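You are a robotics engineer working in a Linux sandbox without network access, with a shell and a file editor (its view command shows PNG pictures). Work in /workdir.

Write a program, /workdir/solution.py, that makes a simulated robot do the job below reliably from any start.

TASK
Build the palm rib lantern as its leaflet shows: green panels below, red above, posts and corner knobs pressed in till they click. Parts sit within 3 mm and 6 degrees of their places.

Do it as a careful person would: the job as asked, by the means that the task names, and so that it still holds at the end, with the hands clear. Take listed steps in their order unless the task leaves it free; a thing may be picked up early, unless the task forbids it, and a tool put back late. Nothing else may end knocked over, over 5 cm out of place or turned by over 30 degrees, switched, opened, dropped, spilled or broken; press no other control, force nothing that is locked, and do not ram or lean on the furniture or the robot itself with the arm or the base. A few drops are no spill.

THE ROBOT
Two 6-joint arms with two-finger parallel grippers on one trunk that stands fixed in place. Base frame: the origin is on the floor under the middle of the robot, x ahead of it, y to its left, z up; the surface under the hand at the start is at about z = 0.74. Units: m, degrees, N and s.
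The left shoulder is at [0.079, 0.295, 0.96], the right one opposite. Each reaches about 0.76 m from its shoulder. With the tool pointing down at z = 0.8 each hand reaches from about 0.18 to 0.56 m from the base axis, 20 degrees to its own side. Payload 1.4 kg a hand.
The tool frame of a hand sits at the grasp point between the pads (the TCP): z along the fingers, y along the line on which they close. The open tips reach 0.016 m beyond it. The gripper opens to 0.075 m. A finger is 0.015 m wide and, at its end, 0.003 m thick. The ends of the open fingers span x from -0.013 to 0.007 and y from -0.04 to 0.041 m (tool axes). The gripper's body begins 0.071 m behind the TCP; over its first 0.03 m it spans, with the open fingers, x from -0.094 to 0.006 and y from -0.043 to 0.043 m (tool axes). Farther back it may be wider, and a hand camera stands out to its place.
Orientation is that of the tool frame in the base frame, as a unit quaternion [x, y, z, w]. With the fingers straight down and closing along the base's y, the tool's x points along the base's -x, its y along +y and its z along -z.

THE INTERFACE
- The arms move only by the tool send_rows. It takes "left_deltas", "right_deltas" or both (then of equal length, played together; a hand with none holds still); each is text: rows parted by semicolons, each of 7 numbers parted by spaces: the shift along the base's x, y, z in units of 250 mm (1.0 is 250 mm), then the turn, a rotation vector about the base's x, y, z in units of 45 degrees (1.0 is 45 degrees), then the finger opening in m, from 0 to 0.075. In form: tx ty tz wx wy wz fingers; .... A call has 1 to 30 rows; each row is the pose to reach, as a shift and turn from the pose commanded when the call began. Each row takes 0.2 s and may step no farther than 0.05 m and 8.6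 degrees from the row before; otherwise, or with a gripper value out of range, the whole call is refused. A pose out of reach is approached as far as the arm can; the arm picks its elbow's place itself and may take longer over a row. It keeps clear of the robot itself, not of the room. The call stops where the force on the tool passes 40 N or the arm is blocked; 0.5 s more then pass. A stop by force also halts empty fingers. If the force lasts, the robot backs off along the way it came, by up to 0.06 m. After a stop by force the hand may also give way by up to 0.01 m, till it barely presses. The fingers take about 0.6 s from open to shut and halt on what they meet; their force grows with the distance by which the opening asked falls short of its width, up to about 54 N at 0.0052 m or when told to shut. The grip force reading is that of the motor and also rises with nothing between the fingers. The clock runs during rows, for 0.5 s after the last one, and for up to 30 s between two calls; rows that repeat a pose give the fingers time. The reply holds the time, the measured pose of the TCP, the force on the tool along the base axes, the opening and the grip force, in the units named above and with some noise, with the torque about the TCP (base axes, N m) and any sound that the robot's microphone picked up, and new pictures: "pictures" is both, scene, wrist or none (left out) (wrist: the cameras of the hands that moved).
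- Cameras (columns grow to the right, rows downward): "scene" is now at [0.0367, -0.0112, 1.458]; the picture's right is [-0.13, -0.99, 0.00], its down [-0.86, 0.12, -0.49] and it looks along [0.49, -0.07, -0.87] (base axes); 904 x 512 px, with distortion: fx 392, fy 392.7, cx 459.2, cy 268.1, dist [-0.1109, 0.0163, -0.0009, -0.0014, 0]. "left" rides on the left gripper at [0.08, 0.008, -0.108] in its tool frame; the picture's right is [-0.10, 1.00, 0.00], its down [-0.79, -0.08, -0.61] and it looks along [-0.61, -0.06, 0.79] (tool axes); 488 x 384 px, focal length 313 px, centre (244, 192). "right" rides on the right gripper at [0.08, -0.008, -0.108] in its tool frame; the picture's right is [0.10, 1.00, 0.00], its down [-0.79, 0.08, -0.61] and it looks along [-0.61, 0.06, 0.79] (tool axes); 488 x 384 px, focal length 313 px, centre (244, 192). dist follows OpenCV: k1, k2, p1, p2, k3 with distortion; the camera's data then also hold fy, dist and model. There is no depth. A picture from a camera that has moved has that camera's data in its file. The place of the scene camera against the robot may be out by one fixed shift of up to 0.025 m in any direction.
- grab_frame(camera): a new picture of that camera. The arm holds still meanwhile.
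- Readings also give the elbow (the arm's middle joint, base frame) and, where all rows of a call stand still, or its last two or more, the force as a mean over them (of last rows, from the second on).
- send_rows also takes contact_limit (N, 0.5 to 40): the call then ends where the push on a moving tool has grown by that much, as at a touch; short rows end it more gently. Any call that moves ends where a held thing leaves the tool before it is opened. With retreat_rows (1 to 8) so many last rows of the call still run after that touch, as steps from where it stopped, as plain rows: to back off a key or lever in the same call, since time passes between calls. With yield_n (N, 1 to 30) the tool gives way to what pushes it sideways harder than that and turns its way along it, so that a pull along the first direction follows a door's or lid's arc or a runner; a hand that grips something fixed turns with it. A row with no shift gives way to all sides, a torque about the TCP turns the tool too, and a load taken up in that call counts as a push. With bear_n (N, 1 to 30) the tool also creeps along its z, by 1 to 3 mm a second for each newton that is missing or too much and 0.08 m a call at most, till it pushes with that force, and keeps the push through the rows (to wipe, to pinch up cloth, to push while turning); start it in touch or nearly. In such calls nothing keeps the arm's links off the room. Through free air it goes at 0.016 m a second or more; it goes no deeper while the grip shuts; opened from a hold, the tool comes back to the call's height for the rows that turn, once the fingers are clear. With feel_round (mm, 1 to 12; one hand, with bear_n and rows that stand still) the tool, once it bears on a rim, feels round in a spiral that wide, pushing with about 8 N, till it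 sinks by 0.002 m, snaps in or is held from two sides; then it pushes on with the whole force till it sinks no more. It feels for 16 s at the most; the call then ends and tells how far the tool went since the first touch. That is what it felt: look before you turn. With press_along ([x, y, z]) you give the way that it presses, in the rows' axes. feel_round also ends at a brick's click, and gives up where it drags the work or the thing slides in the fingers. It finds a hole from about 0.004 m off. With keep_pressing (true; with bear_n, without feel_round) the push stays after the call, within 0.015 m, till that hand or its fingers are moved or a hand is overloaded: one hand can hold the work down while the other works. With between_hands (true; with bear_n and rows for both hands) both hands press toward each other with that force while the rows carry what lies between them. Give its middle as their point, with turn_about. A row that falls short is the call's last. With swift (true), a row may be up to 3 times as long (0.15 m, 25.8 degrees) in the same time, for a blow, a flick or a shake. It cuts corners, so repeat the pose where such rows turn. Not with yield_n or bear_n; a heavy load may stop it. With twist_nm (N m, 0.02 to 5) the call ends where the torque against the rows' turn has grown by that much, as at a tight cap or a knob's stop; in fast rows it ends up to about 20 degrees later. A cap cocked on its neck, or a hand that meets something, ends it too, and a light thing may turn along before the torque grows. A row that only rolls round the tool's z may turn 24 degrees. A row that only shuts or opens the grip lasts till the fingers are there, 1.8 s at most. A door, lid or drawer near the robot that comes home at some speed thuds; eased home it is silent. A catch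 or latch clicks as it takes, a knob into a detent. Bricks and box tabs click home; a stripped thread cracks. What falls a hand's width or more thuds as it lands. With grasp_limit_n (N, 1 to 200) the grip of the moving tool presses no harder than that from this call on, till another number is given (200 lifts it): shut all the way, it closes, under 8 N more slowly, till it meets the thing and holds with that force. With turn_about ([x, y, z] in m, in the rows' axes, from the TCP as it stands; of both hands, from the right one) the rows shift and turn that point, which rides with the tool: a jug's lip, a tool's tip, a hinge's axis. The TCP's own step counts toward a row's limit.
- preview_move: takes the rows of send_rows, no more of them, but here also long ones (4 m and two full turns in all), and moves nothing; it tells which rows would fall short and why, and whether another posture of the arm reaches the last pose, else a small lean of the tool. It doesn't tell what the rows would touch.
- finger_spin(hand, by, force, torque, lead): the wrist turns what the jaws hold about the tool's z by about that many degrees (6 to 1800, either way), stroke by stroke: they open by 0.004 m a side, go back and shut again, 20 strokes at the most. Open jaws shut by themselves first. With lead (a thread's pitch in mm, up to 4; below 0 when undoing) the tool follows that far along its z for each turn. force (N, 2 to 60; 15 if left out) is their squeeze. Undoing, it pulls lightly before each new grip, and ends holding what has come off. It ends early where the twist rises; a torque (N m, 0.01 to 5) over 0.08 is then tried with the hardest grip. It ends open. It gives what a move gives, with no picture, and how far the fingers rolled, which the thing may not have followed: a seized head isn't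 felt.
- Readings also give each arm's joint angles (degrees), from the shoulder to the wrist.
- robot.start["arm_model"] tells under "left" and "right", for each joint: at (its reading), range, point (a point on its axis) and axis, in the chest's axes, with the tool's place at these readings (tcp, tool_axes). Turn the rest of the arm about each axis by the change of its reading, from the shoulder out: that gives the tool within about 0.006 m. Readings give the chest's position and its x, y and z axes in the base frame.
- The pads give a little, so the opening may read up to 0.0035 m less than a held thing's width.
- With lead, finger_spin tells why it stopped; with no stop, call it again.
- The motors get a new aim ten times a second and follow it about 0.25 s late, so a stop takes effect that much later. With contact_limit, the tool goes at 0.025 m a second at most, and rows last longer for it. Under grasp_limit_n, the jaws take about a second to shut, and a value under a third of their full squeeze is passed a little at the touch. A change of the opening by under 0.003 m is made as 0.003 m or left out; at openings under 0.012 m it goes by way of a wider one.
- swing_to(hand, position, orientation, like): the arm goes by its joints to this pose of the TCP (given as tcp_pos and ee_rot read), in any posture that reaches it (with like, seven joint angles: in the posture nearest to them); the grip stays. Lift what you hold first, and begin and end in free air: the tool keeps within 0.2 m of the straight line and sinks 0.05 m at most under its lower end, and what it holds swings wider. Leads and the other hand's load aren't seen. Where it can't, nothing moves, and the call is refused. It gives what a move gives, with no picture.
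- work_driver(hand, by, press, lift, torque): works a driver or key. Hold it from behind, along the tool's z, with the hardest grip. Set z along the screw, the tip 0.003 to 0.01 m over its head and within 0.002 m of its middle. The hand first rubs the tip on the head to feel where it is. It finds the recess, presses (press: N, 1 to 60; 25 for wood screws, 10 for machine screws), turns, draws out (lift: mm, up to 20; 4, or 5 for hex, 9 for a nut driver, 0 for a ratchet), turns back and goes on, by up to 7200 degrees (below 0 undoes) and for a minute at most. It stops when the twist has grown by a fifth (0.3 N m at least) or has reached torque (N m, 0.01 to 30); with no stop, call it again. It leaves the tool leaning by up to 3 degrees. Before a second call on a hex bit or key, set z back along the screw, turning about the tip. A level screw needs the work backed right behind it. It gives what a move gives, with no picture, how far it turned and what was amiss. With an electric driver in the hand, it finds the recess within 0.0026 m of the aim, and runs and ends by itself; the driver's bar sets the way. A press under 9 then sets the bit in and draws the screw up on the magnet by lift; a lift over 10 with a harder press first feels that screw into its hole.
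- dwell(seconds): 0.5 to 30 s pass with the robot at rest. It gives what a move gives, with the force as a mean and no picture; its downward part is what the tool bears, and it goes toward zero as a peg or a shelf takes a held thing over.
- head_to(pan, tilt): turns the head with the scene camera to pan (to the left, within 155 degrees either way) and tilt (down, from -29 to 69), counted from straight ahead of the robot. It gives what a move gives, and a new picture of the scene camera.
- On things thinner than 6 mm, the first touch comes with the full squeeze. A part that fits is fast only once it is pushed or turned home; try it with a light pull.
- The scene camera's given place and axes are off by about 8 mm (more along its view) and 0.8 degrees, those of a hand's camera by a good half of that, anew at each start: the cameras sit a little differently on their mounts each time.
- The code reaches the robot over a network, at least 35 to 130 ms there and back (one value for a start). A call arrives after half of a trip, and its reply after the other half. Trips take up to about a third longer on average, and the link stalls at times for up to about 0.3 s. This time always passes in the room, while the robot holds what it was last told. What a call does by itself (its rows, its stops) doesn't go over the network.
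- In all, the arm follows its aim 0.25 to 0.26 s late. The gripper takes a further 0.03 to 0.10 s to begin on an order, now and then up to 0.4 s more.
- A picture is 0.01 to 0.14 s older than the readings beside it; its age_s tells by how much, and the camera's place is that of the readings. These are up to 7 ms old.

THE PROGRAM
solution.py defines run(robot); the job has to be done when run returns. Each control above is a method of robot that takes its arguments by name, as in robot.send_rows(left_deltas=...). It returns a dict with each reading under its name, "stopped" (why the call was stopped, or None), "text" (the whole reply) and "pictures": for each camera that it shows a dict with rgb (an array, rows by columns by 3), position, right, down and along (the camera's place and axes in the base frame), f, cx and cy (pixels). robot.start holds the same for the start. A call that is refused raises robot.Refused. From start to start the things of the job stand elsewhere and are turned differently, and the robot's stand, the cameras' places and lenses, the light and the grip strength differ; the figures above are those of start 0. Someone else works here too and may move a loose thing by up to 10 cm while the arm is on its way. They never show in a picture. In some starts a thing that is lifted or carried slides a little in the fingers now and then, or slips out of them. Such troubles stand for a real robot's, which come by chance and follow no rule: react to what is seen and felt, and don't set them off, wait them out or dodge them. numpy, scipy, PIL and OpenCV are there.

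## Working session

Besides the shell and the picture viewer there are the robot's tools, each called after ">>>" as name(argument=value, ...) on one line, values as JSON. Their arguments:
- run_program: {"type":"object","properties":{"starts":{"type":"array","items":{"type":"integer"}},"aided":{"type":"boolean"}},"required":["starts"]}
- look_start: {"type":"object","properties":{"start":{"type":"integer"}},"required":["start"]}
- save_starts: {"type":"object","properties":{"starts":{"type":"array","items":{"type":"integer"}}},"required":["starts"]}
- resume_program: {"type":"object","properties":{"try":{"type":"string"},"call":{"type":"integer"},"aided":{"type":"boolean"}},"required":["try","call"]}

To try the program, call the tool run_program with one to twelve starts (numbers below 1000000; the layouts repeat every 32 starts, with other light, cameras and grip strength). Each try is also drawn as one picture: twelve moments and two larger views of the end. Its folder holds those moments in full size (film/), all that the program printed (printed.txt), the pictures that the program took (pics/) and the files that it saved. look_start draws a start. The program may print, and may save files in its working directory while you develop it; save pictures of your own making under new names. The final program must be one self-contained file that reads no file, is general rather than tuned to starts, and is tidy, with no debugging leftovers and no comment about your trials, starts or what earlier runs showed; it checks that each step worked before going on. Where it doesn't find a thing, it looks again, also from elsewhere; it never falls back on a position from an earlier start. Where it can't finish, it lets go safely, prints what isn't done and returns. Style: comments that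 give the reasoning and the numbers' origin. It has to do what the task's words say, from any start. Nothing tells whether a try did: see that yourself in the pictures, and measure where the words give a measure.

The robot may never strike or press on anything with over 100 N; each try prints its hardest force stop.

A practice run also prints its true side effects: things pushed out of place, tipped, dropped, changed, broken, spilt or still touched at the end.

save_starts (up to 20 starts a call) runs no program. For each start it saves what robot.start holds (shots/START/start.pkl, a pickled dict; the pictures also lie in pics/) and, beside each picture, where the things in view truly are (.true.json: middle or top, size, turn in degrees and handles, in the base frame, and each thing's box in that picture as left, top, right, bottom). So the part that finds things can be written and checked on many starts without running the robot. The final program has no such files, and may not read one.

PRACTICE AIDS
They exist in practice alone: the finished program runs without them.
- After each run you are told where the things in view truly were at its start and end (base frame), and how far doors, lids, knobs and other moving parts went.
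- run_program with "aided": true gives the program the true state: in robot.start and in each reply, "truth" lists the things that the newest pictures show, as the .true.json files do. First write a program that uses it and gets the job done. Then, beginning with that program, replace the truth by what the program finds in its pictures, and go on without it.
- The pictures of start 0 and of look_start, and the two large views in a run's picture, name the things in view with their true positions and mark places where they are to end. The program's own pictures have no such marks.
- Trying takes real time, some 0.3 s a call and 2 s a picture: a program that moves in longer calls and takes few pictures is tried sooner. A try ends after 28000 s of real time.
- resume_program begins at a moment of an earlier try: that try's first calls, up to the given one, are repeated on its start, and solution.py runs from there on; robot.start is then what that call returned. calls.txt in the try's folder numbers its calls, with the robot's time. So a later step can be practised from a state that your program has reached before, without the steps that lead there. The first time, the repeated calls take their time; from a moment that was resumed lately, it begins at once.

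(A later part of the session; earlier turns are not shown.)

```bash
cd /workdir && wc src/p*.py && cat src/p1*.py src/p2*.py src/p3*.py
```

```text
   181    967   7119 src/p1_geometry.py
   264   1909  14374 src/p2_parts.py
   276   2032  15769 src/p3_vision.py
   286   1553  13821 src/p4_world.py
   255   1589  13652 src/p5_motion.py
   288   1949  16147 src/p6_bench.py
   195   1396  10319 src/p7_plans.py
   268   1575  13323 src/p8_skills.py
   292   1623  14521 src/p9_job.py
  2305  14593 119045 total
"""Builds the palm rib lantern with two arms.

The arms' readings are off by degrees, while the parts fit to about a millimetre.  So the program
keeps a model of the kit and of the robot's own errors in one Kalman filter, and corrects both by
fitting the model's edges to every picture.  Grips and paths are searched against that model.
Each part is looked at before it is taken, in the hand, over its seat and after it is let go.

Poses are 4x4 matrices in the base frame; lengths are in metres and angles in degrees.
"""
import functools
import itertools
from types import SimpleNamespace

import cv2
import numpy as np
from scipy.spatial import ConvexHull
from scipy.spatial.transform import Rotation

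MM = 0.001
X, Y, Z = np.eye(3)
TABLE = 0.74


class Trouble(Exception):
    """A step did not work; the message says what was seen or felt."""


# ------------------------------------------------------------------------------------ geometry

def shift(x=0.0, y=0.0, z=0.0):
    x, y, z = np.broadcast_arrays(x, y, z)
    pose = np.tile(np.eye(4), x.shape + (1, 1))
    pose[..., :3, 3] = np.stack([x, y, z], -1)
    return pose


def turn(axis, degrees):
    """Pose(s) turned about the coordinate axis 'x', 'y' or 'z'."""
    k = "xyz".index(axis)
    i, j = (k + 1) % 3, (k + 2) % 3
    angle = np.radians(degrees)
    pose = np.zeros(np.shape(angle) + (4, 4))
    pose[..., k, k] = pose[..., 3, 3] = 1
    pose[..., i, i] = pose[..., j, j] = np.cos(angle)
    pose[..., j, i] = np.sin(angle)
    pose[..., i, j] = -np.sin(angle)
    return pose


def inverse(pose):
    back = np.zeros_like(pose)
    back[..., :3, :3] = np.swapaxes(pose[..., :3, :3], -1, -2)
    back[..., :3, 3:] = -back[..., :3, :3] @ pose[..., :3, 3:]
    back[..., 3, 3] = 1
    return back


def carry(pose, points):
    """Points (n, 3) taken into the frame in which the pose(s) are given."""
    return points @ np.swapaxes(pose[..., :3, :3], -1, -2) + pose[..., None, :3, 3]


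def nudge(twist):
    """Pose(s) from a shift (m) and a rotation vector (rad)."""
    twist = np.asarray(twist, float)
    pose = shift(*np.moveaxis(twist[..., :3], -1, 0))
    pose[..., :3, :3] = Rotation.from_rotvec(twist[..., 3:]).as_matrix()
    return pose


def twist_of(pose):
    return np.concatenate([pose[..., :3, 3], Rotation.from_matrix(pose[..., :3, :3]).as_rotvec()], -1)


def adjoint(pose):
    """Takes a small twist from a pose's own axes into the axes in which the pose is given."""
    out = np.zeros((6, 6))
    out[:3, :3] = out[3:, 3:] = pose[:3, :3]
    out[:3, 3:] = np.cross(pose[:3, 3], pose[:3, :3].T).T
    return out


def spread(metres, degrees):
    """Six standard deviations of a pose; each half is one number or three."""
    return np.r_[np.ones(3) * metres, np.ones(3) * np.radians(degrees)]


def length(vectors):
    return np.sqrt(np.einsum("...i,...i", vectors, vectors))


def unit(vectors):
    return vectors / np.maximum(length(vectors), 1e-12)[..., None]


def yaw_of(pose):
    return np.degrees(np.arctan2(pose[..., 1, 0], pose[..., 0, 0]))


def tilt_of(pose):
    return np.degrees(np.arccos(np.clip(pose[..., 2, 2], -1, 1)))


def pointing(yaw, pitch):
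    """The tool's axes with the fingers down, then swung forward by pitch towards the heading yaw.

    The camera trails behind the fingers, and a larger pitch both lowers it and adds reach.
    """
    return turn("z", yaw) @ turn("y", 180 - np.asarray(pitch, float))


# ---------------------------------------------------------------------------------- kinematics
# Link lengths and joint ranges are those of robot.start["arm_model"]; the arms mirror each other.

SIDES = {"left": 1, "right": -1}
SHOULDER = np.array([0.06, 0.3, 0.96])
SHOULDER_OFFSET, UPPER_ARM, FOREARM, WRIST_LINK = 0.02, 0.264, np.array([-0.06, 0, 0.245]), 0.074
WRIST_TO_TCP = np.array([0.044, 0, 0.1662])
STRAIGHT_ELBOW = np.degrees(np.arctan2(-FOREARM[0], FOREARM[2]))
# The elbow's range is cut 10 degrees short of straight, where the arm loses control of its reach.
JOINT_RANGE = np.array([[-148, 173], [-88, 118], [STRAIGHT_ELBOW + 10, 175], [-88, 88], [2, 178], [-118, 118]])


def link_poses(sign, joints):
    """Poses of the six links, each at its joint, and of the tool; joints may be (..., 6)."""
    q = np.moveaxis(np.asarray(joints, float), -1, 0)
    steps = [shift(*SHOULDER * [1, sign, 1]) @ turn("z", -sign * q[0]),
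             shift(x=SHOULDER_OFFSET) @ turn("y", q[1]),
             shift(z=UPPER_ARM) @ turn("y", q[2]),
             shift(*FOREARM) @ turn("y", q[3]),
             shift(z=WRIST_LINK) @ turn("x", -sign * (q[4] - 90)),
             turn("z", -sign * q[5]),
             shift(*WRIST_TO_TCP)]
    return list(itertools.accumulate(steps, np.matmul))


def tool_pose(sign, joints):
    return link_poses(sign, joints)[-1]


def joint_twists(sign, joints):
    """(6, 6): column i is the tool's twist about the base origin for one radian of joint i."""
    links = link_poses(sign, joints)[:6]
    own_axes = [-sign * Z, Y, Y, Y, -sign * X, -sign * Z]
    axes = np.array([link[:3, :3] @ axis for link, axis in zip(links, own_axes)])
    return np.c_[np.cross([link[:3, 3] for link in links], axes), axes].T


def joints_for(sign, pose):
    """Elbow-up joint angles for the tool pose(s); NaN where the arm is too short."""
    wrist = pose[..., :3, 3] - pose[..., :3, :3] @ WRIST_TO_TCP - SHOULDER * [1, sign, 1]
    heading = np.degrees(np.arctan2(wrist[..., 1], wrist[..., 0]))
    in_plane = turn("z", -heading) @ pose
    pitch = np.degrees(np.arctan2(in_plane[..., 0, 2], in_plane[..., 2, 2])) % 360
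    lean = np.degrees(np.arcsin(np.clip(in_plane[..., 1, 2], -1, 1)))
    roll = yaw_of(turn("x", lean) @ turn("y", -pitch) @ in_plane)
    out = length(wrist[..., :2]) - SHOULDER_OFFSET - WRIST_LINK * np.sin(np.radians(pitch))
    up = wrist[..., 2] - WRIST_LINK * np.cos(np.radians(pitch))
    fore = length(FOREARM)
    cosine = (out ** 2 + up ** 2 - UPPER_ARM ** 2 - fore ** 2) / (2 * UPPER_ARM * fore)
    bend = np.arccos(np.where(np.abs(cosine) <= 1, cosine, np.nan))
    shoulder = np.degrees(np.arctan2(out, up) - np.arctan2(fore * np.sin(bend), UPPER_ARM + fore * np.cos(bend)))
    elbow = np.degrees(bend) + STRAIGHT_ELBOW
    return np.stack([-sign * heading, shoulder, elbow, pitch - shoulder - elbow, 90 + sign * lean, -sign * roll], -1)


def joint_room(joints):
    """Degrees left to the nearest end of a joint's range."""
    room = np.minimum(joints - JOINT_RANGE[:, 0], JOINT_RANGE[:, 1] - joints).min(-1)
    return np.nan_to_num(room, nan=-90.0)


def gravity_torques(sign, joints):
    """Rough load on each joint (N m).  Only its trend matters: the filter learns the sag per N m."""
    links = link_poses(sign, joints)
    at = [link[:3, 3] for link in links]
    centres = [at[0], (at[1] + at[2]) / 2, (at[2] + at[3]) / 2, (at[3] + at[4]) / 2, at[4],
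               carry(links[6], np.array([[-0.04, 0, -0.09]]))[0]]
    weights = np.outer([0, 12, 10, 4.5, 4, 7], -Z)
    carried = np.cumsum(np.c_[weights, np.cross(centres, weights)][::-1], 0)[::-1]
    return (carried * joint_twists(sign, joints).T).sum(1)


# -------------------------------------------------------------------------------------- shapes
# Sizes in this section are in millimetres, measured in close pictures of the kit and the hands.
# A part's origin is the middle of its underside, with z up.

BLUE, BROWN, PALE, GREEN, RED, LIGHT, DARK = range(7)
FAR = 0.06  # gaps wider than this are not measured
CORNERS = np.array([[1, 1], [-1, 1], [-1, -1], [1, -1]])


class Solid:
    """A convex piece of a thing.  Untraced pieces hide others but give no edges to fit."""

    def __init__(self, corners, colour, traced=True):
        corners = np.asarray(corners, float) * MM
        hull = ConvexHull(corners)
        self.planes, face = np.unique(hull.equations.round(7) + 0.0, axis=0, return_inverse=True)
        self.corners, self.colour, self.traced = corners, colour, traced
        self.centre = (corners.min(0) + corners.max(0)) / 2
        self.radius = length(corners - self.centre).max()
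        normals = self.planes[face.ravel(), :3]
        self.edges = [(*corners[np.delete(hull.simplices[i], k)], normals[i], normals[j])
                      for i, around in enumerate(hull.neighbors) for k, j in enumerate(around)
                      if traced and i < j and normals[i] @ normals[j] < 0.9999]

    def contains(self, points):
        return (points @ self.planes[:, :3].T + self.planes[:, 3]).max(1) < 0


def box(*ranges):
    return list(itertools.product(*ranges))


def ring(radius, z, x=0.0, y=0.0, sides=24):
    """A polygon with the area of the circle."""
    angle = (np.arange(sides) + 0.5) * 2 * np.pi / sides
    radius = radius * np.sqrt(2 * np.pi / sides / np.sin(2 * np.pi / sides))
    return np.c_[x + radius * np.cos(angle), y + radius * np.sin(angle), np.full(sides, z)]


def lathe(*profile, sides=24):
    return np.vstack([ring(radius, z, sides=sides) for radius, z in profile])


def squares(*profile):
    return np.vstack([ring(1, z, sides=4) * [0, 0, 1] + np.c_[CORNERS * half, np.zeros(4)] for half, z in profile])


def block(xs, ys, zs, rounding=0.0):
    """A box to keep clear of, with its upright edges rounded: centre, half sizes and radius."""
    ends = np.array([xs, ys, zs], float)
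    return np.r_[ends.mean(1), np.ptp(ends, axis=1) / 2, rounding] * MM


def pillar(radius, zs):
    return block((-radius, radius), (-radius, radius), zs, radius)


def beyond(a, b):
    """The signed distance to a corner, from the signed distances to its two sides."""
    return np.where(np.minimum(a, b) > 0, np.sqrt(a * a + b * b), np.maximum(a, b))


def skin(blocks, spacing):
    """Points spread over the surfaces of the blocks."""
    points = []
    for row in blocks:
        centre, half, rounding = row[:3], row[3:6], row[6]
        grid = np.array(box(*[np.linspace(-h, h, 2 + int(2 * h / spacing)) for h in half]))
        grid = grid[np.isclose(np.abs(grid), half).any(1)]
        core = np.clip(grid[:, :2], rounding - half[:2], half[:2] - rounding)
        rim = grid[:, :2] - core
        grid[:, :2] = core + unit(rim) * np.minimum(length(rim), rounding)[:, None]
        points.append(grid + centre)
    return np.vstack(points)


class Kind:
    """What a sort of thing looks like (solids, and rims of holes) and what room it takes (blocks).

    turns is the number of turns about z that leave it looking the same; 0 for a round thing.
    """

    def __init__(self, name, solids, blocks=(), rims=(), turns=1, spacing=4.0):
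        self.name, self.solids, self.turns, self.colour = name, solids, turns, solids[0].colour
        self.blocks = np.array(blocks).reshape(-1, 7)
        self.radius = max(length(solid.centre) + solid.radius for solid in solids)
        edges = [(*edge, solid) for solid in solids for edge in solid.edges]
        edges += [(a * MM, b * MM, Z, Z, None) for rim in rims for a, b in zip(rim, np.roll(rim, 1, 0))]
        rows = [np.zeros((0, 14))]
        for a, b, one, other, solid in edges:
            count = int(np.ceil(length(b - a) / (spacing * MM)))
            points = a + np.outer((np.arange(count) + 0.5) / count, b - a)
            # Where another piece carries one of the two faces on, the edge is only a seam.
            for piece in solids:
                for beside in (one - 0.2 * other, other - 0.2 * one):
                    if solid and piece is not solid:
                        points = points[~piece.contains(points + 0.3 * MM * (beside - 0.8 * (one + other) * (one @ other)))]
            crease = solid is None or one @ other < 0.6
            fields = np.r_[(b - a) / count, one, other, (solid or self).colour, crease]
            rows.append(np.c_[points, np.tile(fields, (len(points), 1))])
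        rows = np.vstack(rows)
        self.points, self.steps, self.one_face, self.other_face = np.split(rows[:, :12], 4, 1)
        self.colours, self.creases = rows[:, 12].astype(int), rows[:, 13] > 0

    def cloud(self):
        return skin(self.blocks, 9 * MM)

    def bounds(self):
        """The corners of a box round all the blocks."""
        centres, halves = self.blocks[:, :3], self.blocks[:, 3:6]
        return np.array(box(*zip((centres - halves).min(0), (centres + halves).max(0))))

    def gaps(self, pose, points):
        """Distance from each point to the blocks at this pose; negative inside, infinite far away."""
        gaps, near = np.full(len(points), np.inf), np.arange(len(points))
        for column, corners in zip(points.T, carry(pose, self.bounds).T):
            near = near[np.abs(column[near] - corners.mean()) < np.ptp(corners) / 2 + FAR]
            if not len(near):
                return gaps
        local = carry(inverse(pose), points[near]).T
        least = gaps[near]
        for row in self.blocks:
            x, y, z = np.abs(local - row[:3, None]) - (row[3:6] - [row[6], row[6], 0])[:, None]
            least = np.minimum(least, beyond(beyond(x, y) - row[6], z))
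        gaps[near] = least
        return gaps


CLOTH = 0.7  # what stands on the table is seen from this height on
POST_AT, BASE_TOP, RECESS_FLOOR, RECESS_RADIUS = 58, 24, 16, 23.4
TENON, POST_SHOULDER, POST_LENGTH = 15, 137, 160
PANEL_HALF, PANEL_HEIGHT = 53, 60
FRAME_TOP, FRAME_OPENING = 10, 39.7

BASE = Kind("base", [Solid(squares((75, CLOTH), (75, BASE_TOP)), BROWN)], [block((-75, 75), (-75, 75), (0, BASE_TOP))],
            [ring(RECESS_RADIUS, BASE_TOP)] + [squares((6.05, BASE_TOP)) + [*at, 0] for at in CORNERS * POST_AT],
            turns=4, spacing=5)

FRAME_BARS = [((-75, 75), (FRAME_OPENING, 75)), ((-75, 75), (-75, -FRAME_OPENING)),
              ((FRAME_OPENING, 75), (-FRAME_OPENING, FRAME_OPENING)),
              ((-75, -FRAME_OPENING), (-FRAME_OPENING, FRAME_OPENING))]
FRAME = Kind("top frame", [Solid(box(*bar, (0, FRAME_TOP)), BROWN) for bar in FRAME_BARS],
             [block(*bar, (0, FRAME_TOP)) for bar in FRAME_BARS],
             [ring(4.15, FRAME_TOP, *at, sides=12) for at in CORNERS * POST_AT], turns=4, spacing=5)

# A post is a core with a rib on each corner.  The grooves between the ribs flare at the top.
RIB = np.array(box((3.5, 9), (3.5, 9), (TENON, POST_SHOULDER - 5)) + box((5.7, 9), (5.7, 9), (POST_SHOULDER,)))
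POST = Kind("post", [Solid(RIB * [*signs, 1], PALE) for signs in CORNERS]
            + [Solid(squares((4, TENON), (4, POST_SHOULDER)), PALE, traced=False),
               Solid(squares((4.5, 0), (5.8, 2), (5.8, TENON)), PALE),
               Solid(lathe((3.8, POST_SHOULDER), (3.8, POST_LENGTH - 2.5), (1.8, POST_LENGTH), sides=12), PALE)],
< truncated lines 348-478 >
...p_up(hue, high + 4, high - 4) * step_up(strength, least / 2, least * 1.5)

    blue = hues(185, 260, 0.12)
    table = np.median(brightness[blue > 0.9]) if (blue > 0.9).mean() > 0.01 else 130.0
    grey = step_up(strength, 0.3, 0.15)
    return np.stack([blue, hues(-10, 52, 0.12), hues(52, 90, 0.22), hues(90, 150, 0.25), hues(-10, 28, 0.3),
                     grey * (1 - blue) * step_up(brightness, 0.5 * table, 0.8 * table),
                     step_up(strength, 0.4, 0.25) * step_up(brightness, 0.85 * table, 0.65 * table)]).astype(np.float32)


class Picture:
    def __init__(self, data):
        self.rgb = data["rgb"].astype(np.float32)
        self.shares = colour_shares(self.rgb)
        self.light = np.log(cv2.GaussianBlur(self.rgb.mean(2), (0, 0), 0.6) + 20)[None]
        self.size = np.array(self.rgb.shape[1::-1])
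        self.focal = np.array([data["f"], data.get("fy", data["f"])])
        self.centre = np.array([data["cx"], data["cy"]]) - 0.5  # the cameras count from a pixel's corner
        self.distortion = data.get("dist", np.zeros(5))
        self.given = shift(*data["position"])
        self.given[:3, :3] = Rotation.from_matrix(np.c_[data["right"], data["down"], data["along"]]).as_matrix()
        self.blinds = np.zeros((0, 4))  # balls over the arms that stand in the picture

    def project(self, points):
        """Pixels of points in the camera's frame; points behind or far beside it land outside."""
        depth = np.maximum(points[..., 2], 1e-6)
        x, y = np.clip(points[..., 0] / depth, -1.8, 1.8), np.clip(points[..., 1] / depth, -1.8, 1.8)
        k1, k2, p1, p2, k3 = self.distortion
        if k1:
            r = x * x + y * y
            radial = 1 + r * (k1 + r * (k2 + r * k3))
            x, y = x * radial + 2 * p1 * x * y + p2 * (r + 2 * x * x), y * radial + 2 * p2 * x * y + p1 * (r + 2 * y * y)
        return np.stack([x, y], -1) * self.focal + self.centre

    def shows(self, pixels, border=5):
        return ((pixels > border) & (pixels < self.size - 1 - border)).all(-1)

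    def shares_at(self, points, *colours, layers=None):
        """The shares of the given colour classes at the points; 0 outside the picture."""
        pixels = self.project(points)
        u, v = np.moveaxis(np.clip(np.rint(pixels), 0, self.size - 1).astype(int), -1, 0)
        shown = self.shows(pixels, 0)
        return [(self.shares if layers is None else layers)[colour, v, u] * shown for colour in colours]

    def covered(self, things, camera):
        """Mask of the pixels that these things account for, with a rim of one pixel."""
        mask = np.zeros(self.rgb.shape[:2], np.uint8)
        for thing in things:
            for solid in thing.kind.solids:
                corners = carry(inverse(camera) @ thing.pose, solid.corners)
                if corners[:, 2].min() > 0.01:
                    cv2.fillConvexPoly(mask, cv2.convexHull(np.rint(self.project(corners)).astype(np.int32)), 1)
        return cv2.dilate(mask, np.ones((3, 3), np.uint8))

    def border(self, own, behind, inner, outer):
        """How much the pairs of points look like a thing of one class ending before another.

        Deep shade and a grazing view take the colour out of wood, so the end of the background
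        counts as much as the end of the thing's colour; both together count most.
        """
        own_in, behind_in = self.shares_at(inner, own, behind)
        own_out, behind_out = self.shares_at(outer, own, behind)
        ends, begins = own_in * (1 - own_out), behind_out * (1 - behind_in)
        return 0.65 * (ends + begins) - 0.3 * ends * begins

    def contrast(self, inner, outer):
        """How much the pairs of points differ in brightness, from 0 to 1."""
        one, other = (self.shares_at(points, 0, layers=self.light)[0] for points in (inner, outer))
        return step_up(np.abs(one - other), 0.05, 0.5) * (one * other > 0)

    def colour(self, points):
        """Interpolated RGB at points of shape (rows, columns, 3)."""
        return cv2.remap(self.rgb, self.project(points).astype(np.float32), None, cv2.INTER_LINEAR,
                         borderMode=cv2.BORDER_REPLICATE)


def first_hits(things, eye, targets):
    """Casts rays from the eye through the targets.

    Returns how far each gets, as a share of the way to its target, and the colour and the index
    of the thing that it meets (-1 for none).
    """
    way, colour, met = np.full(len(targets), np.inf), np.full(len(targets), -1), np.full(len(targets), -1)
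    for index, thing in enumerate(things):
        to_local = inverse(thing.pose)
        origin = carry(to_local, eye[None])[0]
        rays = carry(to_local, targets) - origin
        heading = unit(rays)
        if not (length(np.cross(heading, origin)) < thing.kind.radius).any():
            continue
        for solid in thing.kind.solids:
            near = np.flatnonzero(length(np.cross(heading, solid.centre - origin)) < solid.radius)
            rate = rays[near] @ solid.planes[:, :3].T + 1e-12
            crossing = -(solid.planes[:, :3] @ origin + solid.planes[:, 3]) / rate
            enters, leaves = np.where(rate < 0, crossing, 0).max(1), np.where(rate > 0, crossing, np.inf).min(1)
            hit = (enters < leaves) & (enters < way[near])
            way[near[hit]], colour[near[hit]], met[near[hit]] = enters[hit], solid.colour, index
    return way, colour, met


def behind_balls(balls, eye, targets):
    """Whether the way from the eye to each target passes through one of the balls."""
    rays, centres = targets - eye, balls[:, :3] - eye
    nearest = np.clip(rays @ centres.T / (rays ** 2).sum(1)[:, None], 0, 1)
    return (length(nearest[..., None] * rays[:, None] - centres) < balls[:, 3]).any(1)


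def edge_frames(kind, eyes, focal):
    """For eye(s) in the kind's frame: which edge samples are outline, which are creases facing the
    eye, and the step in space that moves each of them outward by one pixel."""
    view = kind.points - eyes[..., None, :]
    one, other = (view * kind.one_face).sum(-1) < 0, (view * kind.other_face).sum(-1) < 0
    out = unit(np.cross(kind.steps, view))
    out *= np.where((out * (kind.one_face + kind.other_face)).sum(-1) < 0, -1, 1)[..., None]
    return one != other, one & other & kind.creases, out * length(view)[..., None] / focal


class Outline:
    """The edge samples of a thing that a camera should see, in the thing's own frame.

    Samples are 'bold' where the colour class changes across the edge: those cannot be taken for a
    shadow's edge, so they alone decide whether the thing is there.
    """

    def __init__(self, thing, others, picture, camera):
        kind, pose = thing.kind, thing.pose
        seen = inverse(camera) @ pose
        eye = inverse(seen)[:3, 3]
        outline, crease, out = edge_frames(kind, eye, picture.focal[0])
        keep = np.flatnonzero((outline | crease) & picture.shows(picture.project(carry(seen, kind.points))))
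        points, out = kind.points[keep], out[keep]
        lifted = points + 0.3 * MM * unit(kind.one_face + kind.other_face)[keep]
        probes = carry(pose, np.vstack([lifted, points - 1.5 * out, points + 2.5 * out]))
        things = [thing] + [other for other in others if other is not thing]
        way, colour, met = (a.reshape(3, -1) for a in first_hits(things, camera[:3, 3], probes))
        clear = (way[0] > 0.995) & ((way[1:] > 0.99) | (met[1:] == 0)).all(0)
        clear &= ~behind_balls(picture.blinds, camera[:3, 3], probes[:len(keep)])
        bold = outline[keep] & (colour[1] == kind.colours[keep]) & (colour[2] != colour[1])
        steps = kind.steps[keep]
        pixels = length(np.cross(steps, unit(points - eye))) / length(out)
        self.points, self.out, self.bold = points[clear], out[clear], bold[clear]
        self.along = unit(steps[clear]) * length(self.out)[:, None]
        self.colours, self.pixels = kind.colours[keep][clear], pixels[clear]
        self.behind = np.where(colour[2] < 0, BLUE, colour[2])[clear]

    def telling(self):
        return self.pixels[self.bold].sum() + 0.2 * self.pixels.sum() > 25

    def search(self, picture, seen, covariance, rng):
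        """The twist within the covariance that best lays the edges on changes of colour or brightness.

        Random guesses are drawn ever closer round the best ones, with ever finer probes.
        """
        bold, faint = (rng.permutation(np.flatnonzero(self.bold == flag))[:count] for flag, count in ((True, 100), (False, 50)))
        weight = min(0.6 * self.pixels[~self.bold].sum() / self.pixels[self.bold].sum(), 0.5) / max(len(faint), 1)
        values, vectors = np.linalg.eigh(covariance)
        root = vectors * np.sqrt(np.maximum(values, 0))
        mean, scatter = np.zeros(6), 1.4 * np.eye(6)
        for _ in range(6):
            draws = np.vstack([mean, mean + rng.standard_normal((1200, 6)) @ scatter.T])
            poses = seen @ nudge(draws @ root.T)
            probe = np.clip(self.doubt(root @ scatter @ scatter.T @ root.T) / 4, 1.8, 8)
            across_bold, across_faint = ([carry(poses, self.points[chosen] + side * probe * self.out[chosen])
                                          for side in (-1, 1)] for chosen in (bold, faint))
            score = picture.border(self.colours[bold], self.behind[bold], *across_bold).mean(1)
            score += weight * picture.contrast(*across_faint).sum(1)
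            best = draws[np.argsort((draws ** 2).sum(1) / 2 - 60 * score)[:30]]
            mean = best[0]
            scatter = np.linalg.cholesky(0.8 * np.cov(best.T) + 0.1 * scatter @ scatter.T)
        return root @ mean

    def slopes(self):
        """Pixels by which each sample moves outward, per unit of the thing's twist."""
        gradient = self.out / (self.out ** 2).sum(1)[:, None]
        return np.c_[gradient, np.cross(self.points, gradient)]

    def doubt(self, covariance):
        """How many pixels the less certain edges may be off."""
        slopes = self.slopes()
        return np.sqrt(np.percentile(((slopes @ covariance) * slopes).sum(1), 80))

    def match(self, picture, seen, reach):
        """Each sample's offset to the likeliest edge within reach (pixels), and whether it has one."""
        steps = np.arange(-reach - 0.5, reach + 0.6, 0.5)
        lines = self.points[:, None] + self.out[:, None] * steps[:, None]

        def moved(by):
            return carry(seen, lines + by[:, None])

        middle = sum(picture.colour(moved(self.along * k + self.out * 0.5))
                     - picture.colour(moved(self.along * k - self.out * 0.5)) for k in (-1.2, 0, 1.2)) / 3
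        slope = length(middle)
        contrast = slope / (picture.colour(moved(0 * self.out)).mean(2) + 40)
        border = picture.border(self.colours[:, None], self.behind[:, None], moved(-1.8 * self.out), moved(2.2 * self.out))
        score = np.minimum(contrast, 0.4) * np.where(self.bold[:, None], np.maximum(border, 0.05), 0.3)
        before, peak, after = slope[:, :-2], slope[:, 1:-1], slope[:, 2:]
        score = score[:, 1:-1] * ((peak >= before) & (peak > after))
        rows, best = np.arange(len(lines)), (score * np.exp(-(steps[1:-1] / reach) ** 2)).argmax(1)
        between = 0.25 * (before - after) / np.minimum(before - 2 * peak + after, -1e-6)
        return steps[best + 1] + between[rows, best], score[rows, best] > 0.025

    def fit(self, picture, seen, covariance, twist):
        """Refines the twist.  Returns it, the normal equations of the edges, and the share that fits."""
        slopes = self.slopes()
        # Neighbouring samples err alike, so every 12 pixels of edge count as one look good to 0.4 pixels.
        worth = np.minimum(self.pixels / 12, 1) / 0.4 ** 2 * np.where(self.bold, 1, 0.5)
        for reach, tolerance in ((4, 2.0), (3, 1.2), (2, 0.8), (2, 0.8)):
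            offsets, found = self.match(picture, seen @ nudge(twist), reach)
            wanted = offsets + slopes @ twist
            for _ in range(3):
                weights = found * worth / (1 + ((wanted - slopes @ twist) / tolerance) ** 2) ** 2
                information, pull = slopes.T * weights @ slopes, slopes.T * weights @ wanted
                twist = covariance @ np.linalg.solve(np.eye(6) + information @ covariance, pull)
        fits = found & (np.abs(wanted - slopes @ twist) < 1.2)
        return twist, information, pull, np.average(fits, weights=self.pixels * np.where(self.bold, 1, 0.1))


def propose(kind, rests, picture, camera, known, area):
    """Likely poses of a kind of thing on the table, best first, each with a score from 0 to 1.

    rests are the ways in which it may lie at the origin, area the ranges of x and y.  A pose scores
    where its outline parts the thing's colour from the table's, or from a thing that is known.
    """
    size, to_camera = np.ptp(kind.cloud, axis=0).max(), inverse(camera)
    tile = max(0.048, size / 2)
    covered = picture.covered(known, camera)
    layers = np.stack([picture.shares[kind.colour] * (1 - covered), np.maximum(picture.shares[BLUE], 0.5 * covered), covered])
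    within = np.array(box(*[np.arange(-tile / 2, tile / 2, max(0.004, size / 35))] * 2, [0]))
    found = []
    for centre in np.array(box(*[np.arange(low + tile / 2, high + tile / 2, tile) for low, high in area], [TABLE])):
        # Most tiles can be passed over, as they show too little of the colour for the thing's size.
        around = within[:, None] * max(1.5, 1.2 * size / tile) + centre + np.outer([0, 0.5, 1], Z) * min(size, 0.03)
        if picture.shares_at(carry(to_camera, around), 0, layers=layers)[0].mean() < min(0.2, 8 * size ** 2):
            continue
        for rest in rests:
            pose = shift(*centre) @ rest
            outline = Outline(SimpleNamespace(kind=kind, pose=pose), [], picture, camera)
            chosen = np.flatnonzero(outline.bold & (outline.colours == kind.colour) & (outline.behind == BLUE))
            chosen = chosen[::1 + len(chosen) // 50]
            if len(chosen) < 6:
                continue
            probe = outline.out[chosen] * (3 if size > 0.07 else 1.5)
            inner, outer = (carry(to_camera, carry(pose, outline.points[chosen] + k * probe) + within[:, None])
                            for k in (-1, 1.3))
            own, hidden = picture.shares_at(inner, 0, 2, layers=layers)
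            table, = picture.shares_at(outer, 1, layers=layers)
            weights = outline.pixels[chosen] + 1e-6
            # What known things hide counts neither way, up to a half of the outline.
            scores = (own * table) @ weights / np.maximum((1 - hidden) @ weights, weights.sum() / 2)
            found.append((scores.max(), shift(*within[scores.argmax()]) @ pose))
    best = []
    for score, pose in sorted(found, key=lambda pair: -pair[0]):
        if all(length(pose[:2, 3] - other[:2, 3]) > 0.02 for _, other in best):
            best.append((score, pose))
    return best
```

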